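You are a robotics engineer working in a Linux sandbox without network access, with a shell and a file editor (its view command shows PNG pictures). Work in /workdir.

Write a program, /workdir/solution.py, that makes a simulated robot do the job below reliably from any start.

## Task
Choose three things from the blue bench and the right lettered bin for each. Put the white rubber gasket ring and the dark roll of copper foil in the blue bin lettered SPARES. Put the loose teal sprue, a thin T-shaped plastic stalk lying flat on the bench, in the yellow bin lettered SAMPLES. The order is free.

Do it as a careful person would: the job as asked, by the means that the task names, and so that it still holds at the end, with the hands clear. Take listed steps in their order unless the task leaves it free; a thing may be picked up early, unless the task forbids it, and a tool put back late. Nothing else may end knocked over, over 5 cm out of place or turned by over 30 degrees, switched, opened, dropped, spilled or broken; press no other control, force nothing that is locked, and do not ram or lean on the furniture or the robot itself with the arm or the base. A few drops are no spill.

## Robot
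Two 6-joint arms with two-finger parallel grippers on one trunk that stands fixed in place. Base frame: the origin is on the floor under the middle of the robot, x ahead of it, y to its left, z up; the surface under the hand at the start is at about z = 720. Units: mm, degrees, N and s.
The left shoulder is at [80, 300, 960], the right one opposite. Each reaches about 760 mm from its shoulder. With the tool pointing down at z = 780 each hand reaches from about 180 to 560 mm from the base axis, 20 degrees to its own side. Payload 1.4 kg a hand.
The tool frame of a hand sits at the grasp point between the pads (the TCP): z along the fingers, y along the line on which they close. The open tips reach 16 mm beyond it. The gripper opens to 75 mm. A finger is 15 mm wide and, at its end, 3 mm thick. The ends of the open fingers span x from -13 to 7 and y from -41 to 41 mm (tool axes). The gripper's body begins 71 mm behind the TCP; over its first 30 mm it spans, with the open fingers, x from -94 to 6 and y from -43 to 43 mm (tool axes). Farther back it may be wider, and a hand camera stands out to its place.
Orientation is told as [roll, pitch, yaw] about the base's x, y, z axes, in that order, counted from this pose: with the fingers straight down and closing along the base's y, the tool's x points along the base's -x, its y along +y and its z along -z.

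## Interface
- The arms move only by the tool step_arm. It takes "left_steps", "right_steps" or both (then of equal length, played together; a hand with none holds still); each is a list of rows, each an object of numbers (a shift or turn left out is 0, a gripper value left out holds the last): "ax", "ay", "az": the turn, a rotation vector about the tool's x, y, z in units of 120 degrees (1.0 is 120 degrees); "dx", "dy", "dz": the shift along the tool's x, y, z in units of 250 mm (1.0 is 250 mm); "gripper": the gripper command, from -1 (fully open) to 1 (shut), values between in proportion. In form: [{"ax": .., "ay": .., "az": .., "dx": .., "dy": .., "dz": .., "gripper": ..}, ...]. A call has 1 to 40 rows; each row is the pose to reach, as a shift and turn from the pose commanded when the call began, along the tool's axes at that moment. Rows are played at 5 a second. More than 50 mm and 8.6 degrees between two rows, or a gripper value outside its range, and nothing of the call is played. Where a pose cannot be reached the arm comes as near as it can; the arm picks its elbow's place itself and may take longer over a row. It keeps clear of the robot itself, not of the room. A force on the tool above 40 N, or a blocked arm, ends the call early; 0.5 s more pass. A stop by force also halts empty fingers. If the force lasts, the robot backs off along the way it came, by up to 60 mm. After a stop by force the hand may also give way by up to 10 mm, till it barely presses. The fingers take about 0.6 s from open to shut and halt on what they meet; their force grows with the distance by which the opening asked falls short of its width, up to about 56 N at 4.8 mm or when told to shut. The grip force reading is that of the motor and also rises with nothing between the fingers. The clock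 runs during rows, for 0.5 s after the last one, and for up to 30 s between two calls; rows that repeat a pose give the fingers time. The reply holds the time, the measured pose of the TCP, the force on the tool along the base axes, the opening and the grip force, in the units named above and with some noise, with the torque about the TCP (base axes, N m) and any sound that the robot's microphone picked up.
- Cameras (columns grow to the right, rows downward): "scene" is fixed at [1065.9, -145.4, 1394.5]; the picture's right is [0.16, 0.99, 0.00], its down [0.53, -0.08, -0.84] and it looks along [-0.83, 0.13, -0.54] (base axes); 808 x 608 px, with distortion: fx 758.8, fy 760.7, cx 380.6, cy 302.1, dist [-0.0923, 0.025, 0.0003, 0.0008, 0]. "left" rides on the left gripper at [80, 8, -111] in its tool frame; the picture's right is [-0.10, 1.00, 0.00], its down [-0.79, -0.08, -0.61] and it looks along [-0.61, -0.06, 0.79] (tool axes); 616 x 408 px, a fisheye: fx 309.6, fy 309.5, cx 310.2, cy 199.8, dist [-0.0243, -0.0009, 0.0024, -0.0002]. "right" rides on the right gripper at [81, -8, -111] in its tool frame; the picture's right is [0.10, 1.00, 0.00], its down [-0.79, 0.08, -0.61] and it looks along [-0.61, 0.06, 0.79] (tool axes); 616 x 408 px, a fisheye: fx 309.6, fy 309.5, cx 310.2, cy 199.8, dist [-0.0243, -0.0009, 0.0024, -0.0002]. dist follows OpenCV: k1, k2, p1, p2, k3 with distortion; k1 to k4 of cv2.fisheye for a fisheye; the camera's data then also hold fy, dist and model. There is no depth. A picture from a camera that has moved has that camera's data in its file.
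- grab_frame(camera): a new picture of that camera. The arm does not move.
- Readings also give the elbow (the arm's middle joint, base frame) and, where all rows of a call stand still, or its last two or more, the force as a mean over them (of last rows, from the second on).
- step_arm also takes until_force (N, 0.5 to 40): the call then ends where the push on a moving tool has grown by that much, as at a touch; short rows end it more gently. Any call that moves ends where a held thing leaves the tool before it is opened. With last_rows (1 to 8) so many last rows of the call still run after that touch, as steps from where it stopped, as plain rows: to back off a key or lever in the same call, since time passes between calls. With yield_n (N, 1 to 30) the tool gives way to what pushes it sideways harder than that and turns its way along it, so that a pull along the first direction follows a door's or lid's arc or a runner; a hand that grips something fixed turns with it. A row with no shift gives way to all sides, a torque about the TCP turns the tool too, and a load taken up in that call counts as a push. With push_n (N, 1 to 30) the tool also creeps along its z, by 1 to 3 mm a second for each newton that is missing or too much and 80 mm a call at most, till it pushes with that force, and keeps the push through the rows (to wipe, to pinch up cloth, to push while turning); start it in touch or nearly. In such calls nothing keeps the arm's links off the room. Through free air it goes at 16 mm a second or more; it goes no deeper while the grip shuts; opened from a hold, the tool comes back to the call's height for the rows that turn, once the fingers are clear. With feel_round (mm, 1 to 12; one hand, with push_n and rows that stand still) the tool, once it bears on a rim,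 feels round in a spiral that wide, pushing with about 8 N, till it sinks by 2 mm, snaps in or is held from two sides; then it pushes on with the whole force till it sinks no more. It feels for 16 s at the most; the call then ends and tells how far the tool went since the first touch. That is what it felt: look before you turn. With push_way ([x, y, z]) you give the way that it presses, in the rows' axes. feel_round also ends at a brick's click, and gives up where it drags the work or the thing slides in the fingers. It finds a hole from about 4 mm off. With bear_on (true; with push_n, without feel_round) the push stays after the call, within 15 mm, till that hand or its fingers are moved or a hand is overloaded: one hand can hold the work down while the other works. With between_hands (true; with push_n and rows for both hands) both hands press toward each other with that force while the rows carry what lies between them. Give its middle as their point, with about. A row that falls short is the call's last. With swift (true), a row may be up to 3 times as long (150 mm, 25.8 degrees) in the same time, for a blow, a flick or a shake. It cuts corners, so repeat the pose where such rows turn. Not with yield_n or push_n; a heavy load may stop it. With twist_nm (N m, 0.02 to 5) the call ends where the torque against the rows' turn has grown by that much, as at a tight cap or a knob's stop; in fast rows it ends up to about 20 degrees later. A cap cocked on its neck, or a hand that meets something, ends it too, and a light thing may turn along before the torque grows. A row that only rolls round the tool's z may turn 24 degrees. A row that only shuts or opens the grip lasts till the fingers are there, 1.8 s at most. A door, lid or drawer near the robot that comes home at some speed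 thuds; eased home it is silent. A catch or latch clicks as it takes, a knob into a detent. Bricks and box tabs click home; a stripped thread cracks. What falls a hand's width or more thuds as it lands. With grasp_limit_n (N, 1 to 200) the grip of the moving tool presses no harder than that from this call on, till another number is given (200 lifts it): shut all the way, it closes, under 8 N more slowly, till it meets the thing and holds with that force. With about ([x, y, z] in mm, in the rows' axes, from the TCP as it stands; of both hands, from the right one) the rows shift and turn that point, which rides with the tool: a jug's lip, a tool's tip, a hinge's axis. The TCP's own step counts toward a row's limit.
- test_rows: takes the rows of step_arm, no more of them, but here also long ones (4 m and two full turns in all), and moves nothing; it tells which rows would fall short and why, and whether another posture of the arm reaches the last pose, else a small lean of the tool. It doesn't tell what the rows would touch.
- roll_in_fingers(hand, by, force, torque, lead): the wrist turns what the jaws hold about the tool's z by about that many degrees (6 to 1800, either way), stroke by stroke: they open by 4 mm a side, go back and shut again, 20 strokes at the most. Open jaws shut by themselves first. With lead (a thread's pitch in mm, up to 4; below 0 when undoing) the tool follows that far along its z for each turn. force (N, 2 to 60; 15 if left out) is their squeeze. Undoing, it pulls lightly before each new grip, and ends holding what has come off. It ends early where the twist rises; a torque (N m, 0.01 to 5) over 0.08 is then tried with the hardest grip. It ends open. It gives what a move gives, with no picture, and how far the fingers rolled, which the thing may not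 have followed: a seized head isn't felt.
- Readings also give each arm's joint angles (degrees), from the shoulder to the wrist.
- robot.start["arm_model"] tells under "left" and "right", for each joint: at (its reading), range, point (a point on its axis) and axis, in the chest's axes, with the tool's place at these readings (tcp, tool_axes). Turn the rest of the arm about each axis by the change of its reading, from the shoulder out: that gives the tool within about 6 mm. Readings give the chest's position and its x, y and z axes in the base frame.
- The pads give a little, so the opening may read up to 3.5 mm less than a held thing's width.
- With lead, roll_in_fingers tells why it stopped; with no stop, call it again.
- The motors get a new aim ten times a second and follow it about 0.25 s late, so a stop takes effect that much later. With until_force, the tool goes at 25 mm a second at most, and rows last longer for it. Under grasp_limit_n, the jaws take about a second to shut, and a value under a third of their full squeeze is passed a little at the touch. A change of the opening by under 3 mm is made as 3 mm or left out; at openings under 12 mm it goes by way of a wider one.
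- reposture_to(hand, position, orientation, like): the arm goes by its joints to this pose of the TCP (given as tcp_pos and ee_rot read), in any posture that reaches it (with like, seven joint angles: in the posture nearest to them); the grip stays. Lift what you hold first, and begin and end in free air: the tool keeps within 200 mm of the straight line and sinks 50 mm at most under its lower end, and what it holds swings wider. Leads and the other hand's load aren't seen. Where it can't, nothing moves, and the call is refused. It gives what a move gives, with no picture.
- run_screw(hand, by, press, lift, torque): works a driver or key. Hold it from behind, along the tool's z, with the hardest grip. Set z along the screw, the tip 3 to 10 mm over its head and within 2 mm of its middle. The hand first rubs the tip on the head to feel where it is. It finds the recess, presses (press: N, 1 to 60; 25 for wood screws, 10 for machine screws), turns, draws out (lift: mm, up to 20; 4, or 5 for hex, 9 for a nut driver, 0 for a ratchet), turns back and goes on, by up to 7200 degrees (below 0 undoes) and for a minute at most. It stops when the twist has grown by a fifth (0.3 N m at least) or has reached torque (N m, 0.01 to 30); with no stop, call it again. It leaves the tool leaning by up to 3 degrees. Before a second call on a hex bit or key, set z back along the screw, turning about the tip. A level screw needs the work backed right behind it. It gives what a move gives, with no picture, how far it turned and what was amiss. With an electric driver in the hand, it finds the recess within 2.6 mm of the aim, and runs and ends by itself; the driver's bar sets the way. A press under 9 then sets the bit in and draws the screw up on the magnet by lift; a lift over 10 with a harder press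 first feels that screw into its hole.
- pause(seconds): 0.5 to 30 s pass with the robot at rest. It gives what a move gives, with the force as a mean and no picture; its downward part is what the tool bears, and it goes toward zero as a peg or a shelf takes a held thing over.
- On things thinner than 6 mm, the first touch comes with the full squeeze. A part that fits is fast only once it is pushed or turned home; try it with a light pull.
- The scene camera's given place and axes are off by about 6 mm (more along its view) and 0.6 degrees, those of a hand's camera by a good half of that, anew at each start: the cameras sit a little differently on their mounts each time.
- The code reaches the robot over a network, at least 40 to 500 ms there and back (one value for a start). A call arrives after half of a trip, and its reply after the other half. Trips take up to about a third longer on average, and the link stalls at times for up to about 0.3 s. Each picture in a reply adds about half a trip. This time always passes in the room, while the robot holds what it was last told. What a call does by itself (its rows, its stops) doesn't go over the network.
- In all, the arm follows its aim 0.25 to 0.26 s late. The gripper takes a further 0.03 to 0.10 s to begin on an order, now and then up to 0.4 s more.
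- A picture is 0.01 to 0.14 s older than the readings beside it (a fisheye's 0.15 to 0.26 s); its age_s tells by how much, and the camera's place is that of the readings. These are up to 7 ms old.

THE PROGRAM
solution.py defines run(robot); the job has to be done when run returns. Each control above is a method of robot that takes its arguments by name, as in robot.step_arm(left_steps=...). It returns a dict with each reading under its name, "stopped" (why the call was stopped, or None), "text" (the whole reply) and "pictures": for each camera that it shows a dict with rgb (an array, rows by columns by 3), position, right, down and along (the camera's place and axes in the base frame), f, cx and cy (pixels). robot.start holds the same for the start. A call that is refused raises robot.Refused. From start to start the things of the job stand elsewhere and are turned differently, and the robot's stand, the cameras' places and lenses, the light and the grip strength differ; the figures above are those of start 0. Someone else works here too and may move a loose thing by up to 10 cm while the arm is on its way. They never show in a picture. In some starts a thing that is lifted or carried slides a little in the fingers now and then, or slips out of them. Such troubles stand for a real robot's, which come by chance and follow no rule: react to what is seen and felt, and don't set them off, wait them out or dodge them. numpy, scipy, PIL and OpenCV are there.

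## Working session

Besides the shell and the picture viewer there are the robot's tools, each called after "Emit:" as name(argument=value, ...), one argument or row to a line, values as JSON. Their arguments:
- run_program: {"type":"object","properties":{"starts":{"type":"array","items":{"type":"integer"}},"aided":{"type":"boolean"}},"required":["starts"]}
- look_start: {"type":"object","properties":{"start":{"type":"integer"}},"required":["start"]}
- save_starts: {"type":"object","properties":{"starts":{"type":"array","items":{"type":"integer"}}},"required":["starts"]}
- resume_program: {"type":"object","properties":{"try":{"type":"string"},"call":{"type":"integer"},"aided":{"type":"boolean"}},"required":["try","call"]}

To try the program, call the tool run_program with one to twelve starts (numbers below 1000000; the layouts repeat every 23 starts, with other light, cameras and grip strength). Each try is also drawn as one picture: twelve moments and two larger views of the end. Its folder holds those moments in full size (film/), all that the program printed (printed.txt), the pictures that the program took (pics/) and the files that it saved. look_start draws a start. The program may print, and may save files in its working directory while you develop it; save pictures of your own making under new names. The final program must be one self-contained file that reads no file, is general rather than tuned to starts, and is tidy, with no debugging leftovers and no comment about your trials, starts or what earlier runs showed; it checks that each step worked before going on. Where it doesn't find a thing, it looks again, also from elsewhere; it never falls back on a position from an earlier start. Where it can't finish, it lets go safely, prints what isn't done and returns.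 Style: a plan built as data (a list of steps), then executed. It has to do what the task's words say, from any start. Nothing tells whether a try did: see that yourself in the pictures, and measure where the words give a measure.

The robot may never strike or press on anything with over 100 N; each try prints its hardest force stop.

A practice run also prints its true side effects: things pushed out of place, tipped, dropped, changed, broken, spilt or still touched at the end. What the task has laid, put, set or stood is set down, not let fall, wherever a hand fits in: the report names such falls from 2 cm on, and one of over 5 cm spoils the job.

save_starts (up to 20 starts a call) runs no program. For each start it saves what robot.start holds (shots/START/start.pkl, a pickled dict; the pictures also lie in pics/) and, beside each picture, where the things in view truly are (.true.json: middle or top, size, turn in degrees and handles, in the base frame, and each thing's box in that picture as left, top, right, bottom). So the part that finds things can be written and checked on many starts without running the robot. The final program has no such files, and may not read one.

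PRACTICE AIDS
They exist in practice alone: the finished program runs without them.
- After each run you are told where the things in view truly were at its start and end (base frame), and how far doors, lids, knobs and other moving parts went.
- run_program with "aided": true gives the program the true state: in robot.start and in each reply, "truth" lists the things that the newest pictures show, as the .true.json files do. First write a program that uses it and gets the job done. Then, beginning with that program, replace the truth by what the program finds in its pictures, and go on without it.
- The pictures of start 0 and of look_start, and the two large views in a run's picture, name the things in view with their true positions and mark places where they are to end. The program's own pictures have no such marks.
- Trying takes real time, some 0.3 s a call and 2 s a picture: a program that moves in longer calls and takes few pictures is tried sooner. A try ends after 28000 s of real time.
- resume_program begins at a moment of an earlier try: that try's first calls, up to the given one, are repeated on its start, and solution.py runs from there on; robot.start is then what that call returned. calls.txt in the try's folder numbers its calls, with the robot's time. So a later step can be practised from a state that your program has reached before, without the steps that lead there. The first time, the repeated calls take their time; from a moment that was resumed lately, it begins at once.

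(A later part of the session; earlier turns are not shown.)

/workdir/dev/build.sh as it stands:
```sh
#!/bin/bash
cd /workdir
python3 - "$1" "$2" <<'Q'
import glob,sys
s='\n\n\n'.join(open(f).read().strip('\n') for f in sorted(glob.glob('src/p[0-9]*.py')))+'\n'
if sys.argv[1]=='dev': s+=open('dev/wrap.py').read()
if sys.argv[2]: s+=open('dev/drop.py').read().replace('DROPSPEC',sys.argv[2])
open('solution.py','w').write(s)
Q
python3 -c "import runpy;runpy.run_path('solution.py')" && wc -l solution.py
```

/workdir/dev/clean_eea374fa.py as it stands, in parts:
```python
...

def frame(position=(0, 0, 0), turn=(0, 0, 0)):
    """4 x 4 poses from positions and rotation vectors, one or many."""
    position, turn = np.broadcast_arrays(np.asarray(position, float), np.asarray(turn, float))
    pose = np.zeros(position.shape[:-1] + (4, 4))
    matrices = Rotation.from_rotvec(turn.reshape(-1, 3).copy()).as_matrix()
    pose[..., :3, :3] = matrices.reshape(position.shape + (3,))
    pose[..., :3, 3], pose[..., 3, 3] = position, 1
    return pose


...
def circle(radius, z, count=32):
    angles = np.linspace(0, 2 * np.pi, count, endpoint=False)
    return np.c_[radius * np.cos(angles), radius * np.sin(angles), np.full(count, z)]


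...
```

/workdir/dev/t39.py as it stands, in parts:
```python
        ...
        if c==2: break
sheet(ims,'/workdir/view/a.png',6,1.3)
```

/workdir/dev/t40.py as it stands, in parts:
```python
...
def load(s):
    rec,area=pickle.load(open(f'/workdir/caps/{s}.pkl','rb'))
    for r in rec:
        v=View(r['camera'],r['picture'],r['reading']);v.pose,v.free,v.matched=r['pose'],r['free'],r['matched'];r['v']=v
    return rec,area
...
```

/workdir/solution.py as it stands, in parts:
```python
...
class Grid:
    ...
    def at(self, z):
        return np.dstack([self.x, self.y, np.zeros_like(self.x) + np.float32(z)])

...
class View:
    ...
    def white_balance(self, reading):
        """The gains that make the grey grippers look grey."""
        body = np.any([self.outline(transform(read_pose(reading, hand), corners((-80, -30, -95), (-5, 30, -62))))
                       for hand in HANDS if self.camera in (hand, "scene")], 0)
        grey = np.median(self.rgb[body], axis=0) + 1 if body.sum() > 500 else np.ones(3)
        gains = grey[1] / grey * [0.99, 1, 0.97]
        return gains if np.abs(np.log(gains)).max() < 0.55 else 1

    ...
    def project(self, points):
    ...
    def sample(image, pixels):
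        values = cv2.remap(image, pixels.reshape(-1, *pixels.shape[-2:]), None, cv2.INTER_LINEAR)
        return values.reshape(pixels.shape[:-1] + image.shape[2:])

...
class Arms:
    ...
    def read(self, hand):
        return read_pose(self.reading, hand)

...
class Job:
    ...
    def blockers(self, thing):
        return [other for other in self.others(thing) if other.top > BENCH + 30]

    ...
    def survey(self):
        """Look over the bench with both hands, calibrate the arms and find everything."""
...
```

Emit:
run_program(
  starts=[2008,2009,2010,2011,2012,2013,2014,2015],
)

```text
start 2008: the program ran to its end; ended at 251 s after 115 calls; force stops 0; side effects: none; picture: runs/023_start2008/film.png
truly, at the start (base frame, mm): gasket ring middle [355.0, 365.0, 723.0]; spares bin middle [502.0, 238.0, 782.0], turned 168.0 degrees; roll of copper foil middle [467.0, -77.0, 762.0], turned 174.0 degrees; plastic sprue middle [339.0, -67.0, 723.0], turned -90.0 degrees; sample bin middle [400.0, -231.0, 782.0], turned -77.0 degrees; gasket pick middle [607.0, -252.0, 728.0], turned -86.0 degrees; gasket tray middle [665.0, -480.0, 731.0], turned -90.0 degrees; white rag middle [595.0, -38.0, 724.0], its own corners [[608.0, 44.0, 728.0], [652.0, -101.0, 722.0], [568.0, -110.0, 724.0], [533.0, 12.0, 723.0]], 91% lying open; power switch of the foil press middle [784.0, -395.0, 785.0], turned to 90.0 degrees (shut 0.0, open 90.0); heat switch of the foil press middle [784.0, -465.0, 785.0], turned to 90.0 degrees (shut 0.0, open 90.0)
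truly, at the end (base frame, mm): gasket ring middle [506.0, 188.0, 727.0]; spares bin middle [501.0, 238.0, 782.0], turned 168.0 degrees; roll of copper foil middle [522.0, 272.0, 766.0], turned -113.0 degrees; plastic sprue middle [386.0, -235.0, 727.0], turned -77.0 degrees; sample bin middle [400.0, -231.0, 782.0], turned -77.0 degrees; gasket pick middle [607.0, -252.0, 728.0], turned -86.0 degrees
truly, parts that move: power switch of the foil press turns from 0 (shut) to 90 (open) degrees: 90 at the start, 90 to 90 on the way, 90 at the end; heat switch of the foil press turns from 0 (shut) to 90 (open) degrees: 90 at the start, 90 to 90 on the way, 90 at the end; heated die of the foil press slides from 0 (shut) to 56 (open) mm: -0 at the start, -0 to -0 on the way, -0 at the end; dwell switch of the foil press turns from 0 (shut) to 90 (open) degrees: 0 at the start, 0 to 0 on the way, 0 at the end; stamp button of the foil press slides from 0 (shut) to 6 (open) mm: -0 at the start, -0 to -0 on the way, -0 at the end

start 2009: the program ran to its end; ended at 316 s after 132 calls; force stops 0; side effects: none; picture: runs/023_start2009/film.png
truly, at the start (base frame, mm): gasket ring middle [405.0, 365.0, 723.0]; spares bin middle [487.0, 194.0, 782.0], turned 94.0 degrees; roll of copper foil middle [534.0, 8.0, 762.0], turned 100.0 degrees; plastic sprue middle [389.0, -67.0, 723.0], turned -90.0 degrees; sample bin middle [483.0, -215.0, 782.0], turned -84.0 degrees; gasket pick middle [657.0, -252.0, 728.0], turned -86.0 degrees; white rag middle [645.0, -38.0, 724.0], its own corners [[658.0, 44.0, 728.0], [702.0, -101.0, 722.0], [618.0, -110.0, 724.0], [583.0, 12.0, 723.0]], 91% lying open; gasket tray middle [715.0, -480.0, 731.0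], turned -90.0 degrees
truly, at the end (base frame, mm): gasket ring middle [442.0, 173.0, 727.0]; spares bin middle [487.0, 194.0, 782.0], turned 94.0 degrees; roll of copper foil middle [530.0, 182.0, 766.0], turned 60.0 degrees; plastic sprue middle [468.0, -217.0, 727.0], turned -84.0 degrees; sample bin middle [483.0, -215.0, 782.0], turned -84.0 degrees
truly, parts that move: power switch of the foil press turns from 0 (shut) to 90 (open) degrees: 90 at the start, 90 to 90 on the way, 90 at the end; heat switch of the foil press turns from 0 (shut) to 90 (open) degrees: 90 at the start, 90 to 90 on the way, 90 at the end; dwell switch of the foil press turns from 0 (shut) to 90 (open) degrees: 0 at the start, 0 to 0 on the way, 0 at the end; heated die of the foil press slides from 0 (shut) to 56 (open) mm: -0 at the start, -0 to -0 on the way, -0 at the end
Trying again, as the left hand was stopped in row 16 (left hand): the held thing left the tool; the commanded pose is now the measured one

start 2010: the program ran to its end; ended at 248 s after 114 calls; force stops 0; side effects: none; picture: runs/023_start2010/film.png
truly, at the start (base frame, mm): gasket ring middle [355.0, 365.0, 723.0]; spares bin middle [555.0, 224.0, 782.0], turned 160.0 degrees; roll of copper foil middle [457.0, 19.0, 762.0], turned 52.0 degrees; plastic sprue middle [339.0, -67.0, 723.0], turned -90.0 degrees; sample bin middle [405.0, -236.0, 782.0], turned 64.0 degrees; gasket pick middle [607.0, -252.0, 728.0], turned -86.0 degrees; gasket tray middle [665.0, -480.0, 731.0], turned -90.0 degrees; white rag middle [595.0, -38.0, 724.0], its own corners [[608.0, 44.0, 728.0], [652.0, -101.0, 722.0], [568.0, -110.0, 724.0], [533.0, 12.0, 723.0]], 91% lying open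; power switch of the foil press middle [784.0, -395.0, 785.0], turned to 90.0 degrees (shut 0.0, open 90.0); heat switch of the foil press middle [784.0, -465.0, 785.0], turned to 90.0 degrees (shut 0.0, open 90.0)
truly, at the end (base frame, mm): gasket ring middle [551.0, 170.0, 727.0]; spares bin middle [554.0, 224.0, 782.0], turned 160.0 degrees; roll of copper foil middle [579.0, 257.0, 766.0], turned 61.0 degrees; plastic sprue middle [385.0, -237.0, 727.0], turned -117.0 degrees; sample bin middle [405.0, -236.0, 782.0], turned 64.0 degrees; gasket pick middle [607.0, -252.0, 728.0], turned -86.0 degrees
truly, parts that move: power switch of the foil press turns from 0 (shut) to 90 (open) degrees: 90 at the start, 90 to 90 on the way, 90 at the end; heat switch of the foil press turns from 0 (shut) to 90 (open) degrees: 90 at the start, 90 to 90 on the way, 90 at the end; heated die of the foil press slides from 0 (shut) to 56 (open) mm: -0 at the start, -0 to -0 on the way, -0 at the end; dwell switch of the foil press turns from 0 (shut) to 90 (open) degrees: 0 at the start, 0 to 0 on the way, 0 at the end; stamp button of the foil press slides from 0 (shut) to 6 (open) mm: -0 at the start, -0 to -0 on the way, -0 at the end

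start 2011: the program ran to its end; ended at 248 s after 112 calls; force stops 0; side effects: none; picture: runs/023_start2011/film.png
truly, at the start (base frame, mm): gasket ring middle [405.0, 365.0, 723.0]; spares bin middle [464.0, 162.0, 782.0], turned -83.0 degrees; roll of copper foil middle [432.0, 6.0, 762.0], turned 79.0 degrees; plastic sprue middle [389.0, -67.0, 723.0], turned -90.0 degrees; sample bin middle [459.0, -232.0, 782.0], turned 90.0 degrees; gasket pick middle [657.0, -252.0, 728.0], turned -86.0 degrees; white rag middle [645.0, -38.0, 724.0], its own corners [[658.0, 44.0, 728.0], [702.0, -101.0, 722.0], [618.0, -110.0, 724.0], [583.0, 12.0, 723.0]], 91% lying open; gasket tray middle [715.0, -480.0, 731.0], turned -90.0 degrees
truly, at the end (base frame, mm): gasket ring middle [408.0, 137.0, 727.0]; spares bin middle [464.0, 162.0, 782.0], turned -83.0 degrees; roll of copper foil middle [498.0, 152.0, 766.0], turned 57.0 degrees; plastic sprue middle [447.0, -242.0, 727.0], turned -90.0 degrees; sample bin middle [459.0, -232.0, 782.0], turned 90.0 degrees
truly, parts that move: power switch of the foil press turns from 0 (shut) to 90 (open) degrees: 90 at the start, 90 to 90 on the way, 90 at the end; heat switch of the foil press turns from 0 (shut) to 90 (open) degrees: 90 at the start, 90 to 90 on the way, 90 at the end; dwell switch of the foil press turns from 0 (shut) to 90 (open) degrees: 0 at the start, 0 to 0 on the way, 0 at the end; heated die of the foil press slides from 0 (shut) to 56 (open) mm: -0 at the start, -0 to -0 on the way, -0 at the end

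start 2012: the program ran to its end; ended at 279 s after 113 calls; force stops 0; side effects: none; picture: runs/023_start2012/film.png
truly, at the start (base frame, mm): gasket ring middle [405.0, 315.0, 723.0]; spares bin middle [476.0, 103.0, 782.0], turned 96.0 degrees; roll of copper foil middle [537.0, -38.0, 762.0], turned 161.0 degrees; plastic sprue middle [389.0, -118.0, 723.0], turned -90.0 degrees; sample bin middle [497.0, -358.0, 782.0], turned -20.0 degrees
truly, at the end (base frame, mm): gasket ring middle [539.0, 89.0, 727.0]; spares bin middle [476.0, 102.0, 782.0], turned 96.0 degrees; roll of copper foil middle [450.0, 118.0, 766.0], turned 167.0 degrees; plastic sprue middle [489.0, -371.0, 727.0], turned -20.0 degrees; sample bin middle [496.0, -358.0, 782.0], turned -20.0 degrees
truly, parts that move: power switch of the foil press turns from 0 (shut) to 90 (open) degrees: 90 at the start, 90 to 90 on the way, 90 at the end; heat switch of the foil press turns from 0 (shut) to 90 (open) degrees: 90 at the start, 90 to 90 on the way, 90 at the end; heated die of the foil press slides from 0 (shut) to 56 (open) mm: -0 at the start, -0 to -0 on the way, -0 at the end; dwell switch of the foil press turns from 0 (shut) to 90 (open) degrees: 0 at the start, 0 to 0 on the way, 0 at the end

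start 2013: the program ran to its end; ended at 256 s after 114 calls; force stops 0; side effects: none; picture: runs/023_start2013/film.png
truly, at the start (base frame, mm): gasket ring middle [455.0, 415.0, 723.0]; spares bin middle [500.0, 245.0, 782.0], turned 72.0 degrees; roll of copper foil middle [563.0, -16.0, 762.0], turned 93.0 degrees; plastic sprue middle [439.0, -17.0, 723.0], turned -90.0 degrees; sample bin middle [467.0, -261.0, 782.0], turned -172.0 degrees; gasket pick middle [707.0, -202.0, 728.0], turned -86.0 degrees; gasket tray middle [765.0, -430.0, 731.0], turned -90.0 degrees
truly, at the end (base frame, mm): gasket ring middle [452.0, 243.0, 727.0]; spares bin middle [500.0, 245.0, 782.0], turned 72.0 degrees; roll of copper foil middle [545.0, 244.0, 766.0], turned 174.0 degrees; plastic sprue middle [465.0, -249.0, 727.0], turned -173.0 degrees; sample bin middle [467.0, -261.0, 782.0], turned -172.0 degrees
truly, parts that move: heated die of the foil press slides from 0 (shut) to 56 (open) mm: -0 at the start, -0 to -0 on the way, -0 at the end; power switch of the foil press turns from 0 (shut) to 90 (open) degrees: 90 at the start, 90 to 90 on the way, 90 at the end; heat switch of the foil press turns from 0 (shut) to 90 (open) degrees: 90 at the start, 90 to 90 on the way, 90 at the end

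start 2014: the program ran to its end; ended at 284 s after 126 calls; force stops 0; side effects: none; picture: runs/023_start2014/film.png
truly, at the start (base frame, mm): gasket ring middle [405.0, 315.0, 723.0]; spares bin middle [526.0, 181.0, 782.0], turned -174.0 degrees; roll of copper foil middle [506.0, -95.0, 762.0], turned 19.0 degrees; plastic sprue middle [389.0, -117.0, 723.0], turned -90.0 degrees; sample bin middle [478.0, -277.0, 782.0], turned -79.0 degrees; gasket pick middle [657.0, -302.0, 728.0], turned -86.0 degrees; white rag middle [645.0, -88.0, 724.0], its own corners [[658.0, -6.0, 728.0], [702.0, -151.0, 722.0], [618.0, -160.0, 724.0], [583.0, -38.0, 723.0]], 91% lying open; gasket tray middle [715.0, -530.0, 731.0], turned -90.0 degrees
truly, at the end (base frame, mm): gasket ring middle [501.0, 237.0, 727.0]; spares bin middle [526.0, 181.0, 782.0], turned -174.0 degrees; roll of copper foil middle [549.0, 160.0, 766.0], turned -3.0 degrees; plastic sprue middle [466.0, -281.0, 727.0], turned -79.0 degrees; sample bin middle [478.0, -277.0, 782.0], turned -79.0 degrees
truly, parts that move: power switch of the foil press turns from 0 (shut) to 90 (open) degrees: 90 at the start, 90 to 90 on the way, 90 at the end; heat switch of the foil press turns from 0 (shut) to 90 (open) degrees: 90 at the start, 90 to 90 on the way, 90 at the end; heated die of the foil press slides from 0 (shut) to 56 (open) mm: -0 at the start, -0 to -0 on the way, -0 at the end
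Trying again, as the roll of copper foil is not where it was

start 2015: the program ran to its end; ended at 255 s after 115 calls; force stops 0; side effects: none; picture: runs/023_start2015/film.png
truly, at the start (base frame, mm): gasket ring middle [405.0, 315.0, 723.0]; spares bin middle [565.0, 170.0, 782.0], turned 76.0 degrees; roll of copper foil middle [527.0, -70.0, 762.0], turned 165.0 degrees; plastic sprue middle [389.0, -117.0, 723.0], turned -90.0 degrees; sample bin middle [446.0, -326.0, 782.0], turned -70.0 degrees; gasket pick middle [657.0, -302.0, 728.0], turned -86.0 degrees; white rag middle [645.0, -88.0, 724.0], its own corners [[658.0, -6.0, 728.0], [702.0, -151.0, 722.0], [618.0, -160.0, 724.0], [583.0, -38.0, 723.0]], 91% lying open; gasket tray middle [715.0, -530.0, 731.0], turned -90.0 degrees
truly, at the end (base frame, mm): gasket ring middle [512.0, 164.0, 727.0]; spares bin middle [565.0, 170.0, 782.0], turned 76.0 degrees; roll of copper foil middle [601.0, 175.0, 766.0], turned -105.0 degrees; plastic sprue middle [432.0, -331.0, 727.0], turned -70.0 degrees; sample bin middle [446.0, -326.0, 782.0], turned -71.0 degrees
truly, parts that move: power switch of the foil press turns from 0 (shut) to 90 (open) degrees: 90 at the start, 90 to 90 on the way, 90 at the end; heat switch of the foil press turns from 0 (shut) to 90 (open) degrees: 90 at the start, 90 to 90 on the way, 90 at the end; heated die of the foil press slides from 0 (shut) to 56 (open) mm: -0 at the start, -0 to -0 on the way, -0 at the end
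```

View /workdir/runs/023_start2009/film.png

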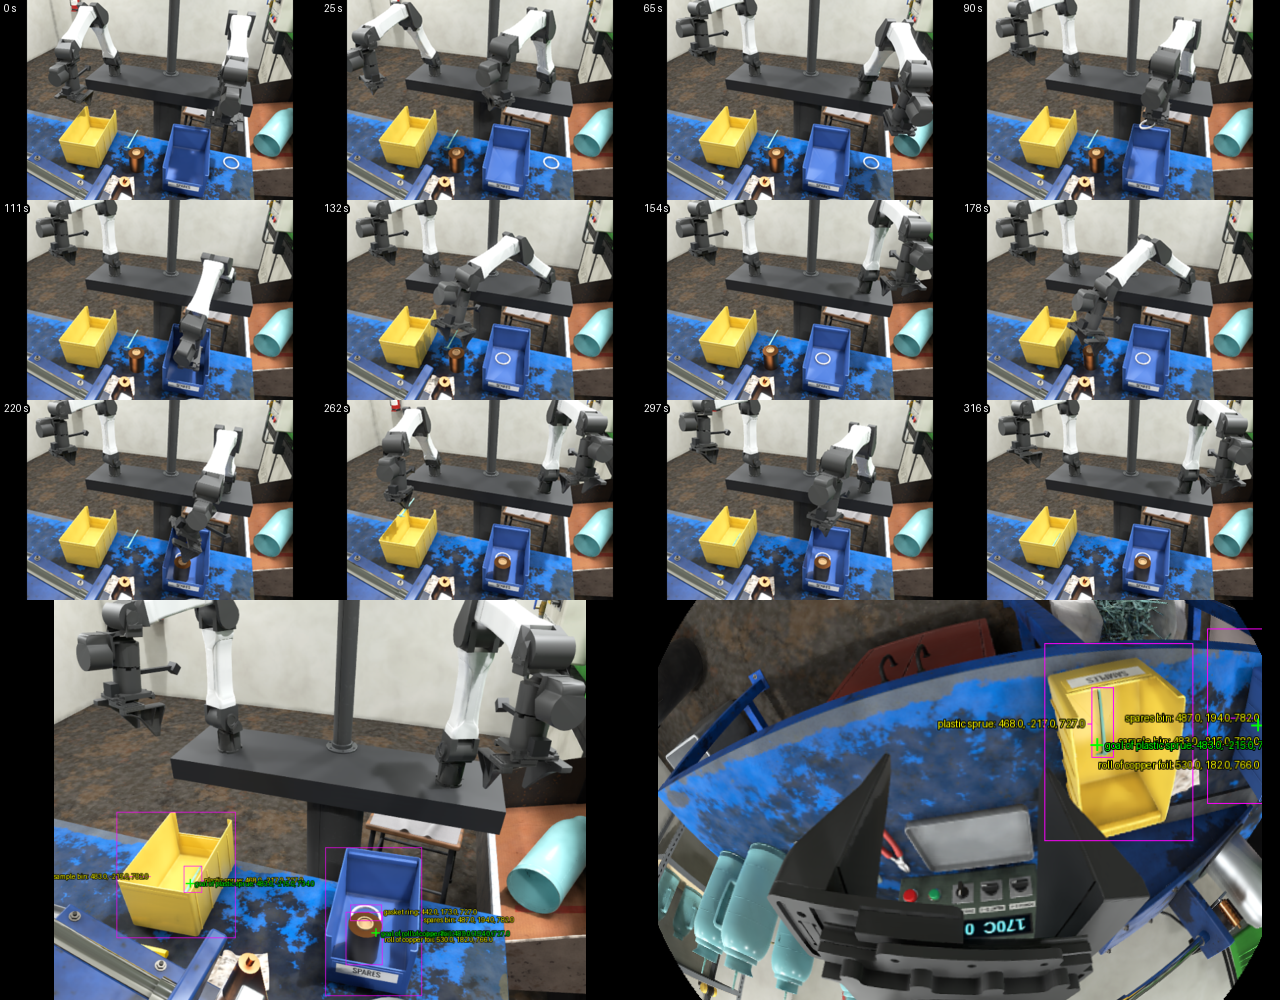

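```bash
cd /workdir; md5sum solution.py
```

```text
7fd0c78417c36582bf4018351f13b3a2  solution.py
```

Emit:
run_program(
  starts=[2016,2017,2018,2019,2020,2021,2022,2023],
)

```text
start 2016: the program ran to its end; ended at 260 s after 111 calls; force stops 0; side effects: none; picture: runs/024_start2016/film.png
truly, at the start (base frame, mm): gasket ring middle [405.0, 365.0, 723.0]; spares bin middle [461.0, 241.0, 782.0], turned -98.0 degrees; roll of copper foil middle [526.0, 1.0, 762.0], turned -45.0 degrees; plastic sprue middle [389.0, -67.0, 723.0], turned -90.0 degrees; sample bin middle [417.0, -246.0, 782.0], turned -174.0 degrees; gasket pick middle [657.0, -252.0, 728.0], turned -86.0 degrees; white rag middle [645.0, -38.0, 724.0], its own corners [[658.0, 44.0, 728.0], [702.0, -101.0, 722.0], [618.0, -110.0, 724.0], [583.0, 12.0, 723.0]], 91% lying open; gasket tray middle [715.0, -480.0, 731.0], turned -90.0 degrees
truly, at the end (base frame, mm): gasket ring middle [403.0, 231.0, 727.0]; spares bin middle [461.0, 241.0, 782.0], turned -97.0 degrees; roll of copper foil middle [495.0, 250.0, 766.0], turned 55.0 degrees; plastic sprue middle [393.0, -234.0, 727.0], turned -174.0 degrees; sample bin middle [417.0, -246.0, 782.0], turned -174.0 degrees
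truly, parts that move: power switch of the foil press turns from 0 (shut) to 90 (open) degrees: 90 at the start, 90 to 90 on the way, 90 at the end; heat switch of the foil press turns from 0 (shut) to 90 (open) degrees: 90 at the start, 90 to 90 on the way, 90 at the end; dwell switch of the foil press turns from 0 (shut) to 90 (open) degrees: 0 at the start, 0 to 0 on the way, 0 at the end; heated die of the foil press slides from 0 (shut) to 56 (open) mm: -0 at the start, -0 to -0 on the way, -0 at the end

start 2017: the program ran to its end; ended at 251 s after 114 calls; force stops 0; side effects: none; picture: runs/024_start2017/film.png
truly, at the start (base frame, mm): gasket ring middle [405.0, 315.0, 723.0]; spares bin middle [517.0, 186.0, 782.0], turned -179.0 degrees; roll of copper foil middle [530.0, -111.0, 762.0], turned 77.0 degrees; plastic sprue middle [389.0, -117.0, 723.0], turned -90.0 degrees; sample bin middle [499.0, -279.0, 782.0], turned -91.0 degrees; gasket pick middle [657.0, -302.0, 728.0], turned -86.0 degrees; white rag middle [645.0, -88.0, 724.0], its own corners [[658.0, -6.0, 728.0], [702.0, -151.0, 722.0], [618.0, -160.0, 724.0], [583.0, -38.0, 723.0]], 91% lying open; gasket tray middle [715.0, -530.0, 731.0], turned -90.0 degrees
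truly, at the end (base frame, mm): gasket ring middle [500.0, 242.0, 727.0]; spares bin middle [517.0, 186.0, 782.0], turned -179.0 degrees; roll of copper foil middle [546.0, 158.0, 766.0], turned 124.0 degrees; plastic sprue middle [486.0, -280.0, 727.0], turned -91.0 degrees; sample bin middle [499.0, -279.0, 782.0], turned -91.0 degrees
truly, parts that move: power switch of the foil press turns from 0 (shut) to 90 (open) degrees: 90 at the start, 90 to 90 on the way, 90 at the end; heat switch of the foil press turns from 0 (shut) to 90 (open) degrees: 90 at the start, 90 to 90 on the way, 90 at the end; heated die of the foil press slides from 0 (shut) to 56 (open) mm: -0 at the start, -0 to -0 on the way, -0 at the end

start 2018: the program ran to its end; ended at 236 s after 112 calls; force stops 0; side effects: none; picture: runs/024_start2018/film.png
truly, at the start (base frame, mm): gasket ring middle [405.0, 365.0, 723.0]; spares bin middle [534.0, 198.0, 782.0], turned -56.0 degrees; roll of copper foil middle [507.0, 9.0, 762.0], turned -60.0 degrees; plastic sprue middle [389.0, -67.0, 723.0], turned -90.0 degrees; sample bin middle [464.0, -337.0, 782.0], turned -123.0 degrees; gasket pick middle [657.0, -252.0, 728.0], turned -86.0 degrees; gasket tray middle [715.0, -480.0, 731.0], turned -90.0 degrees; white rag middle [645.0, -38.0, 724.0], its own corners [[658.0, 44.0, 728.0], [702.0, -101.0, 722.0], [618.0, -110.0, 724.0], [583.0, 12.0, 723.0]], 91% lying open
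truly, at the end (base frame, mm): gasket ring middle [500.0, 151.0, 727.0]; spares bin middle [534.0, 198.0, 782.0], turned -55.0 degrees; roll of copper foil middle [568.0, 205.0, 766.0], turned -66.0 degrees; plastic sprue middle [451.0, -328.0, 727.0], turned -123.0 degrees; sample bin middle [464.0, -337.0, 782.0], turned -123.0 degrees
truly, parts that move: power switch of the foil press turns from 0 (shut) to 90 (open) degrees: 90 at the start, 90 to 90 on the way, 90 at the end; heat switch of the foil press turns from 0 (shut) to 90 (open) degrees: 90 at the start, 90 to 90 on the way, 90 at the end; dwell switch of the foil press turns from 0 (shut) to 90 (open) degrees: 0 at the start, 0 to 0 on the way, 0 at the end; heated die of the foil press slides from 0 (shut) to 56 (open) mm: -0 at the start, -0 to -0 on the way, -0 at the end

start 2019: the program ran to its end; ended at 434 s after 158 calls; force stops 0; side effects: none; picture: runs/024_start2019/film.png
truly, at the start (base frame, mm): gasket ring middle [28.0, 545.0, 723.0]; spares bin middle [288.0, 580.0, 782.0], turned 44.0 degrees; roll of copper foil middle [310.0, 327.0, 762.0], turned -59.0 degrees; plastic sprue middle [323.0, 228.0, 723.0], turned -45.0 degrees; sample bin middle [508.0, 105.0, 782.0], turned 48.0 degrees; white rag middle [483.0, 429.0, 724.0], its own corners [[434.0, 497.0, 728.0], [567.0, 425.0, 722.0], [515.0, 359.0, 724.0], [403.0, 421.0, 723.0]], 91% lying open; gasket pick middle [643.0, 286.0, 728.0], turned -41.0 degrees; heated die of the foil press middle [560.0, 684.0, 977.0], slid to -0.0 (shut 0.0, open 56.0)
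truly, at the end (base frame, mm): gasket ring middle [28.0, 545.0, 723.0]; spares bin middle [289.0, 580.0, 782.0], turned 45.0 degrees; roll of copper foil middle [323.0, 565.0, 766.0], turned -60.0 degrees; plastic sprue middle [516.0, 83.0, 727.0], turned -132.0 degrees; sample bin middle [508.0, 104.0, 782.0], turned 48.0 degrees; white rag middle [483.0, 429.0, 724.0], its own corners [[434.0, 497.0, 728.0], [567.0, 425.0, 722.0], [515.0, 359.0, 724.0], [403.0, 421.0, 723.0]], 91% lying open; heated die of the foil press middle [560.0, 684.0, 977.0], slid to -0.0 (shut 0.0, open 56.0); gasket pick middle [643.0, 286.0, 728.0], turned -41.0 degrees
truly, parts that move: heated die of the foil press slides from 0 (shut) to 56 (open) mm: -0 at the start, -0 to -0 on the way, -0 at the end; power switch of the foil press turns from 0 (shut) to 90 (open) degrees: 90 at the start, 90 to 90 on the way, 90 at the end; heat switch of the foil press turns from 0 (shut) to 90 (open) degrees: 90 at the start, 90 to 90 on the way, 90 at the end; left red cupboard door turns from 0 (shut) to 105 (open) degrees: 0 at the start, 0 to 0 on the way, 0 at the end
Not done: stow gasket ring SPARES bin: the gasket ring is nowhere to be seen
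Not done: confirm gasket ring SPARES bin: the gasket ring is nowhere to be seen

start 2020: the program ran to its end; ended at 263 s after 119 calls; force stops 0; side effects: none; picture: runs/024_start2020/film.png
truly, at the start (base frame, mm): gasket ring middle [355.0, 365.0, 723.0]; spares bin middle [551.0, 255.0, 782.0], turned 162.0 degrees; roll of copper foil middle [463.0, -7.0, 762.0], turned 74.0 degrees; plastic sprue middle [339.0, -67.0, 723.0], turned -90.0 degrees; sample bin middle [464.0, -289.0, 782.0], turned 0.0 degrees; gasket pick middle [607.0, -252.0, 728.0], turned -86.0 degrees; gasket tray middle [665.0, -480.0, 731.0], turned -90.0 degrees; white rag middle [595.0, -38.0, 724.0], its own corners [[608.0, 44.0, 728.0], [652.0, -101.0, 722.0], [568.0, -110.0, 724.0], [533.0, 12.0, 723.0]], 91% lying open; power switch of the foil press middle [784.0, -395.0, 785.0], turned to 90.0 degrees (shut 0.0, open 90.0); heat switch of the foil press middle [784.0, -465.0, 785.0], turned to 90.0 degrees (shut 0.0, open 90.0)
truly, at the end (base frame, mm): gasket ring middle [552.0, 201.0, 727.0]; spares bin middle [552.0, 254.0, 782.0], turned 162.0 degrees; roll of copper foil middle [582.0, 287.0, 766.0], turned 86.0 degrees; plastic sprue middle [465.0, -302.0, 727.0], turned 0.0 degrees; sample bin middle [464.0, -289.0, 782.0], turned 0.0 degrees; gasket pick middle [607.0, -252.0, 728.0], turned -86.0 degrees
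truly, parts that move: power switch of the foil press turns from 0 (shut) to 90 (open) degrees: 90 at the start, 90 to 90 on the way, 90 at the end; heat switch of the foil press turns from 0 (shut) to 90 (open) degrees: 90 at the start, 90 to 90 on the way, 90 at the end; dwell switch of the foil press turns from 0 (shut) to 90 (open) degrees: 0 at the start, 0 to 0 on the way, 0 at the end; heated die of the foil press slides from 0 (shut) to 56 (open) mm: -0 at the start, -0 to -0 on the way, -0 at the end; stamp button of the foil press slides from 0 (shut) to 6 (open) mm: -0 at the start, -0 to -0 on the way, -0 at the end

start 2021: the program ran to its end; ended at 261 s after 112 calls; force stops 0; side effects: none; picture: runs/024_start2021/film.png
truly, at the start (base frame, mm): gasket ring middle [405.0, 365.0, 723.0]; spares bin middle [487.0, 205.0, 782.0], turned -64.0 degrees; roll of copper foil middle [495.0, 11.0, 762.0], turned 110.0 degrees; plastic sprue middle [389.0, -67.0, 723.0], turned -90.0 degrees; sample bin middle [489.0, -298.0, 782.0], turned -18.0 degrees; gasket pick middle [657.0, -252.0, 728.0], turned -86.0 degrees; white rag middle [645.0, -38.0, 724.0], its own corners [[658.0, 44.0, 728.0], [702.0, -101.0, 722.0], [618.0, -110.0, 724.0], [583.0, 12.0, 723.0]], 91% lying open; gasket tray middle [715.0, -480.0, 731.0], turned -90.0 degrees
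truly, at the end (base frame, mm): gasket ring middle [444.0, 160.0, 727.0]; spares bin middle [487.0, 205.0, 782.0], turned -64.0 degrees; roll of copper foil middle [523.0, 207.0, 766.0], turned 63.0 degrees; plastic sprue middle [485.0, -314.0, 727.0], turned -18.0 degrees; sample bin middle [489.0, -298.0, 782.0], turned -18.0 degrees
truly, parts that move: power switch of the foil press turns from 0 (shut) to 90 (open) degrees: 90 at the start, 90 to 90 on the way, 90 at the end; heat switch of the foil press turns from 0 (shut) to 90 (open) degrees: 90 at the start, 90 to 90 on the way, 90 at the end; dwell switch of the foil press turns from 0 (shut) to 90 (open) degrees: 0 at the start, 0 to 0 on the way, 0 at the end; heated die of the foil press slides from 0 (shut) to 56 (open) mm: -0 at the start, -0 to -0 on the way, -0 at the end

start 2022: the program ran to its end; ended at 250 s after 114 calls; force stops 0; side effects: none; picture: runs/024_start2022/film.png
truly, at the start (base frame, mm): gasket ring middle [405.0, 365.0, 723.0]; spares bin middle [453.0, 193.0, 782.0], turned -20.0 degrees; roll of copper foil middle [514.0, -23.0, 762.0], turned 45.0 degrees; plastic sprue middle [389.0, -67.0, 723.0], turned -90.0 degrees; sample bin middle [482.0, -298.0, 782.0], turned 17.0 degrees; gasket pick middle [657.0, -252.0, 728.0], turned -86.0 degrees; white rag middle [645.0, -38.0, 724.0], its own corners [[658.0, 44.0, 728.0], [702.0, -101.0, 722.0], [618.0, -110.0, 724.0], [583.0, 12.0, 723.0]], 91% lying open; gasket tray middle [715.0, -480.0, 731.0], turned -90.0 degrees
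truly, at the end (base frame, mm): gasket ring middle [453.0, 245.0, 727.0]; spares bin middle [453.0, 193.0, 782.0], turned -20.0 degrees; roll of copper foil middle [456.0, 149.0, 766.0], turned 56.0 degrees; plastic sprue middle [490.0, -310.0, 727.0], turned 16.0 degrees; sample bin middle [482.0, -298.0, 782.0], turned 17.0 degrees
truly, parts that move: power switch of the foil press turns from 0 (shut) to 90 (open) degrees: 90 at the start, 90 to 90 on the way, 90 at the end; heat switch of the foil press turns from 0 (shut) to 90 (open) degrees: 90 at the start, 90 to 90 on the way, 90 at the end; dwell switch of the foil press turns from 0 (shut) to 90 (open) degrees: 0 at the start, 0 to 0 on the way, 0 at the end; heated die of the foil press slides from 0 (shut) to 56 (open) mm: -0 at the start, -0 to -0 on the way, -0 at the end

start 2023: the program ran to its end; ended at 266 s after 119 calls; force stops 0; side effects: none; picture: runs/024_start2023/film.png
truly, at the start (base frame, mm): gasket ring middle [405.0, 365.0, 723.0]; spares bin middle [553.0, 264.0, 782.0], turned 165.0 degrees; roll of copper foil middle [445.0, 9.0, 762.0], turned -115.0 degrees; plastic sprue middle [389.0, -67.0, 723.0], turned -90.0 degrees; sample bin middle [476.0, -236.0, 782.0], turned 71.0 degrees; gasket pick middle [657.0, -252.0, 728.0], turned -86.0 degrees; white rag middle [645.0, -38.0, 724.0], its own corners [[658.0, 44.0, 728.0], [702.0, -101.0, 722.0], [618.0, -110.0, 724.0], [583.0, 12.0, 723.0]], 91% lying open; gasket tray middle [715.0, -480.0, 731.0], turned -90.0 degrees
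truly, at the end (base frame, mm): gasket ring middle [559.0, 209.0, 727.0]; spares bin middle [553.0, 264.0, 782.0], turned 165.0 degrees; roll of copper foil middle [578.0, 296.0, 766.0], turned -84.0 degrees; plastic sprue middle [459.0, -241.0, 727.0], turned -109.0 degrees; sample bin middle [476.0, -236.0, 782.0], turned 71.0 degrees
truly, parts that move: dwell switch of the foil press turns from 0 (shut) to 90 (open) degrees: 0 at the start, 0 to 0 on the way, 0 at the end; power switch of the foil press turns from 0 (shut) to 90 (open) degrees: 90 at the start, 90 to 90 on the way, 90 at the end; heat switch of the foil press turns from 0 (shut) to 90 (open) degrees: 90 at the start, 90 to 90 on the way, 90 at the end; heated die of the foil press slides from 0 (shut) to 56 (open) mm: -0 at the start, -0 to -0 on the way, -0 at the end
```

```bash
cd /workdir; python3 - <<'E'
import glob,cv2,json,numpy as np,os
fs=sorted(glob.glob('/workdir/runs/024_start2019/pics/*.png'))
sel=[]
for f in fs[:30]:
    j=json.load(open(f[:-3]+'json'));R=np.array([j['right'],j['down'],j['along']]);p=R@(np.array([28,545,723.])-j['position'])
    r=np.hypot(p[0],p[1]);a=np.arctan2(r,p[2])
    px=(p[:2]/r*a if j['model']=='fisheye' else p[:2]/p[2])*j['f']+[j['cx'],j['cy']]
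    im=cv2.imread(f)
    if p[2]>0 and 0<px[0]<im.shape[1] and 0<px[1]<im.shape[0]:
        cv2.circle(im,tuple(px.astype(int).tolist()),45,(255,0,255),1);cv2.putText(im,os.path.basename(f),(60,30),0,.8,(0,255,255),2);sel.append(cv2.resize(im,(462,306)));print(os.path.basename(f),px.round(),round(np.degrees(a)))
sel=sel[:6]+[np.zeros_like(sel[0])]*max(6-len(sel),0)
cv2.imwrite('/workdir/view/a.png',np.vstack([np.hstack(sel[:3]),np.hstack(sel[3:6])]))
E
grep -h "search gasket" runs/016_start225/out.txt runs/017_start1007/out.txt | head
```

```text
000_scene.png [579. 433.] 17
018_right.png [551. 326.] 50
020_scene.png [579. 433.] 17
023_scene.png [579. 433.] 17
054_right.png [573. 247.] 49
070_right.png [588. 183.] 51
      search gasket ring 10 0.98/1.00 [ 20.3 546.6 720.    0. ]
      search gasket ring 10 1.00/1.00 [ 24.  543.8 720.    0. ]
```

View /workdir/view/a.png

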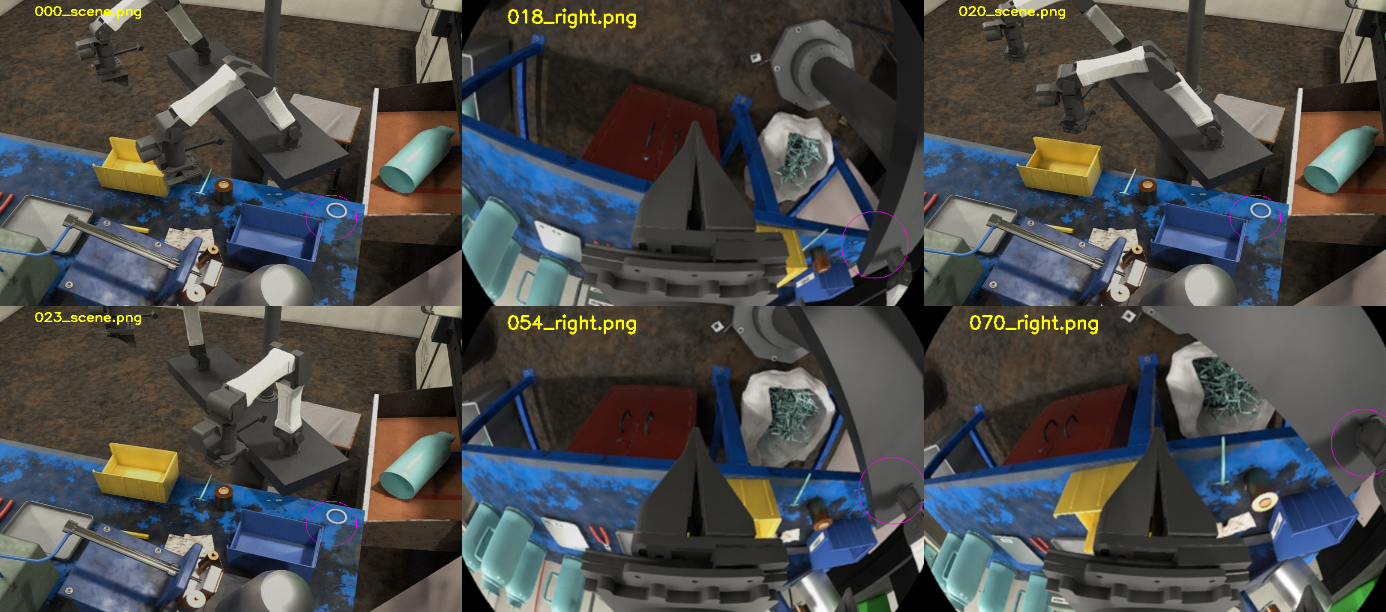

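```bash
cd /workdir && cp solution.py dev/clean_7fd0c784.py && dev/build.sh dev
```

```text
1545 solution.py
```

Emit:
run_program(
  starts=[2019],
  aided=true,
)

```text
start 2019: the program ran to its end; ended at 418 s after 158 calls; force stops 0; side effects: none; picture: runs/025_start2019/film.png
truly, at the start (base frame, mm): gasket ring middle [28.0, 545.0, 723.0]; spares bin middle [288.0, 580.0, 782.0], turned 44.0 degrees; roll of copper foil middle [310.0, 327.0, 762.0], turned -59.0 degrees; plastic sprue middle [323.0, 228.0, 723.0], turned -45.0 degrees; sample bin middle [508.0, 105.0, 782.0], turned 48.0 degrees; white rag middle [483.0, 429.0, 724.0], its own corners [[434.0, 497.0, 728.0], [567.0, 425.0, 722.0], [515.0, 359.0, 724.0], [403.0, 421.0, 723.0]], 91% lying open; gasket pick middle [643.0, 286.0, 728.0], turned -41.0 degrees; heated die of the foil press middle [560.0, 684.0, 977.0], slid to -0.0 (shut 0.0, open 56.0)
truly, at the end (base frame, mm): gasket ring middle [28.0, 545.0, 723.0]; spares bin middle [289.0, 580.0, 782.0], turned 45.0 degrees; roll of copper foil middle [323.0, 565.0, 766.0], turned -60.0 degrees; plastic sprue middle [517.0, 84.0, 727.0], turned -131.0 degrees; sample bin middle [507.0, 104.0, 782.0], turned 48.0 degrees; white rag middle [483.0, 429.0, 724.0], its own corners [[434.0, 497.0, 728.0], [567.0, 425.0, 722.0], [515.0, 359.0, 724.0], [403.0, 421.0, 723.0]], 91% lying open; heated die of the foil press middle [560.0, 684.0, 977.0], slid to -0.0 (shut 0.0, open 56.0); gasket pick middle [643.0, 286.0, 728.0], turned -41.0 degrees
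truly, parts that move: heated die of the foil press slides from 0 (shut) to 56 (open) mm: -0 at the start, -0 to -0 on the way, -0 at the end; power switch of the foil press turns from 0 (shut) to 90 (open) degrees: 90 at the start, 90 to 90 on the way, 90 at the end; heat switch of the foil press turns from 0 (shut) to 90 (open) degrees: 90 at the start, 90 to 90 on the way, 90 at the end; left red cupboard door turns from 0 (shut) to 105 (open) degrees: 0 at the start, 0 to 0 on the way, 0 at the end
Not done: stow gasket ring SPARES bin: the gasket ring is nowhere to be seen
Not done: confirm gasket ring SPARES bin: the gasket ring is nowhere to be seen
```

```bash
cd /workdir && head -40 runs/025_start2019/out.txt | grep -E "view|search|SURVEY|Not done" | cut -c1-130
```

```text
 18   view left ok surprise at tcp [-25.2 -12.4   8.6   0.8   1.    0.2] chi 55
 18   view right ok surprise at tcp [-13.9 -26.    6.7  -0.5  -0.9   1.4] chi 78
 18   view left ok surprise at tcp [-29.1 -15.9   6.6  -1.3   1.1   0.1] chi 64
 18   view right ok surprise at tcp [-3.2 -9.   1.3 -1.8  0.   0.6] chi 3
 18   view left ok surprise at tcp [-23.3 -13.7   6.5   0.4   1.8   0.3] chi 51
 18   view right ok surprise at tcp [-18.3 -15.5   7.8  -1.3  -0.4   0.1] chi 66
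 18   view left ok surprise at tcp [-22.4 -13.8   2.    1.    1.2   0.4] chi 34
 18   view right ok surprise at tcp [-5.1 -3.7  0.3 -0.5  0.7 -0.6] chi 1
 18   view left ok surprise at tcp [-26.9 -15.2   7.   -0.2   1.4  -0. ] chi 58
 18   view right ok surprise at tcp [-14.2 -19.6   2.3  -1.   -0.6   0.7] chi 48
      search SAMPLES bin 11 0.79/6.22 [505.2 104.3 720.  139.1]
      search SPARES bin 11 0.57/4.92 [284.9 578.9 720.  134. ]
      search roll of copper foil 11 0.78/7.75 [306.6 328.4 720.    0. ]
      search gasket ring 11 0.16/7.28 [333.7 203.5 720.    0. ]
      search sprue 11 0.88/7.08 [320.3 228.8 720.   45.4]
   SURVEY SAMPLES bin [-2.8 -0.7] 1.1
   SURVEY SPARES bin [-3.1 -1.1] 0.0
   SURVEY roll of copper foil [-3.4  1.4] 
   SURVEY sprue [-2.7  0.8] 0.4
 21   view left ok surprise at tcp [-0.1 -0.1  0.3 -0.  -0.   0.1] chi 0
 22   view right ok surprise at tcp [-0.5  0.2 -0.1  0.1  0.2 -0.1] chi 1
      search gasket ring 3 0.07/1.62 [531.7 555.2 720.    0. ]
      search gasket ring 1 0.07/0.72 [565.  -28.2 720.    0. ]
 24   view left ok surprise at tcp [ 0.6  0.9 -1.1  0.3 -0.   0. ] chi 1
      search gasket ring 4 0.07/1.62 [531.7 555.2 720.    0. ]
```

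```bash
cd /workdir && dev/build.sh >/dev/null && cat > dev/t45.py <<'E'
import sys,pickle,os,numpy as np
S={'__name__':'sol'};exec(compile(open('/workdir/solution.py').read(),'solution.py','exec'),S)
cv2=S['cv2'];cv2.setNumThreads(0);np.set_printoptions(precision=2,suppress=True,linewidth=200)
d=sys.argv[1];L=pickle.load(open(d+'/log.pkl','rb'))
class R:
    start=L[0][2];i=0
    def __getattr__(s,name):
        def call(**k): R.i+=1; return L[R.i][2]
        return call
j=S['Job'](R());j.survey()
v=j.references[0];G=S['SEARCH_GRID'];w=S['View']('scene',L[17][2]['pictures']['scene'],j.arms.reading);w.pose=v.pose
ring=j.things[S['RING']];seat=S['frame']((25,545,720))
print('refine',S['refine'](ring,[w],seat,j.blockers(ring))[:2],'gains',w.white_balance(j.arms.reading))
c,r=((seat[:2,3]-G.low)/3).astype(int);print('area',j.area[r,c],'paint',j.paint[r-18:r+19:6,c-18:c+19:6])
px=w.project(S['transform'](seat,S['circle'](29,4,12)));print(w.sample(w.rgb,px[None])[0].T,w.sample(w.maps['white'],px[None]),w.sample(w.free,px[None]))
im=w.sample(w.rgb,w.project(G.at(720)));cs,_=cv2.findContours(np.uint8(j.area),cv2.RETR_LIST,cv2.CHAIN_APPROX_NONE);cv2.drawContours(im,cs,-1,(255,0,255),1)
p=np.uint8(np.dstack([j.paint*255]*3));cv2.drawContours(p,cs,-1,(255,0,255),1)
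cv2.imwrite('view/a.png',np.hstack([im,p])[200:,:,::-1])
E
python3 dev/t45.py runs/025_start2019
```

```text
refine (np.float64(0.9945037364959717), np.float64(1.0)) gains [0.97 1.   1.06]
area False paint [[0.   0.   0.5  0.5  0.5  0.5  1.  ]
 [0.   0.5  0.5  0.5  0.5  0.5  1.  ]
 [0.5  0.5  0.5  0.5  0.   0.5  1.  ]
 [0.5  0.   0.5  0.5  0.5  0.5  1.  ]
 [0.5  0.5  0.5  0.5  0.   0.67 1.  ]
 [0.5  0.5  0.5  0.   0.67 0.67 1.  ]
 [0.5  0.5  0.   0.   0.   0.67 1.  ]]
[[ 81 108 156 197 166  87  87 105 178 200 155  87]
 [ 96 116 163 197 179 107 100 114 178 206 174 110]
 [116 129 166 199 194 135 117 124 180 211 195 142]] [[0.54 0.87 0.99 1.   1.   0.55 0.58 0.92 1.   1.   0.87 0.37]] [[1 1 1 1 1 1 1 1 1 1 1 1]]
```

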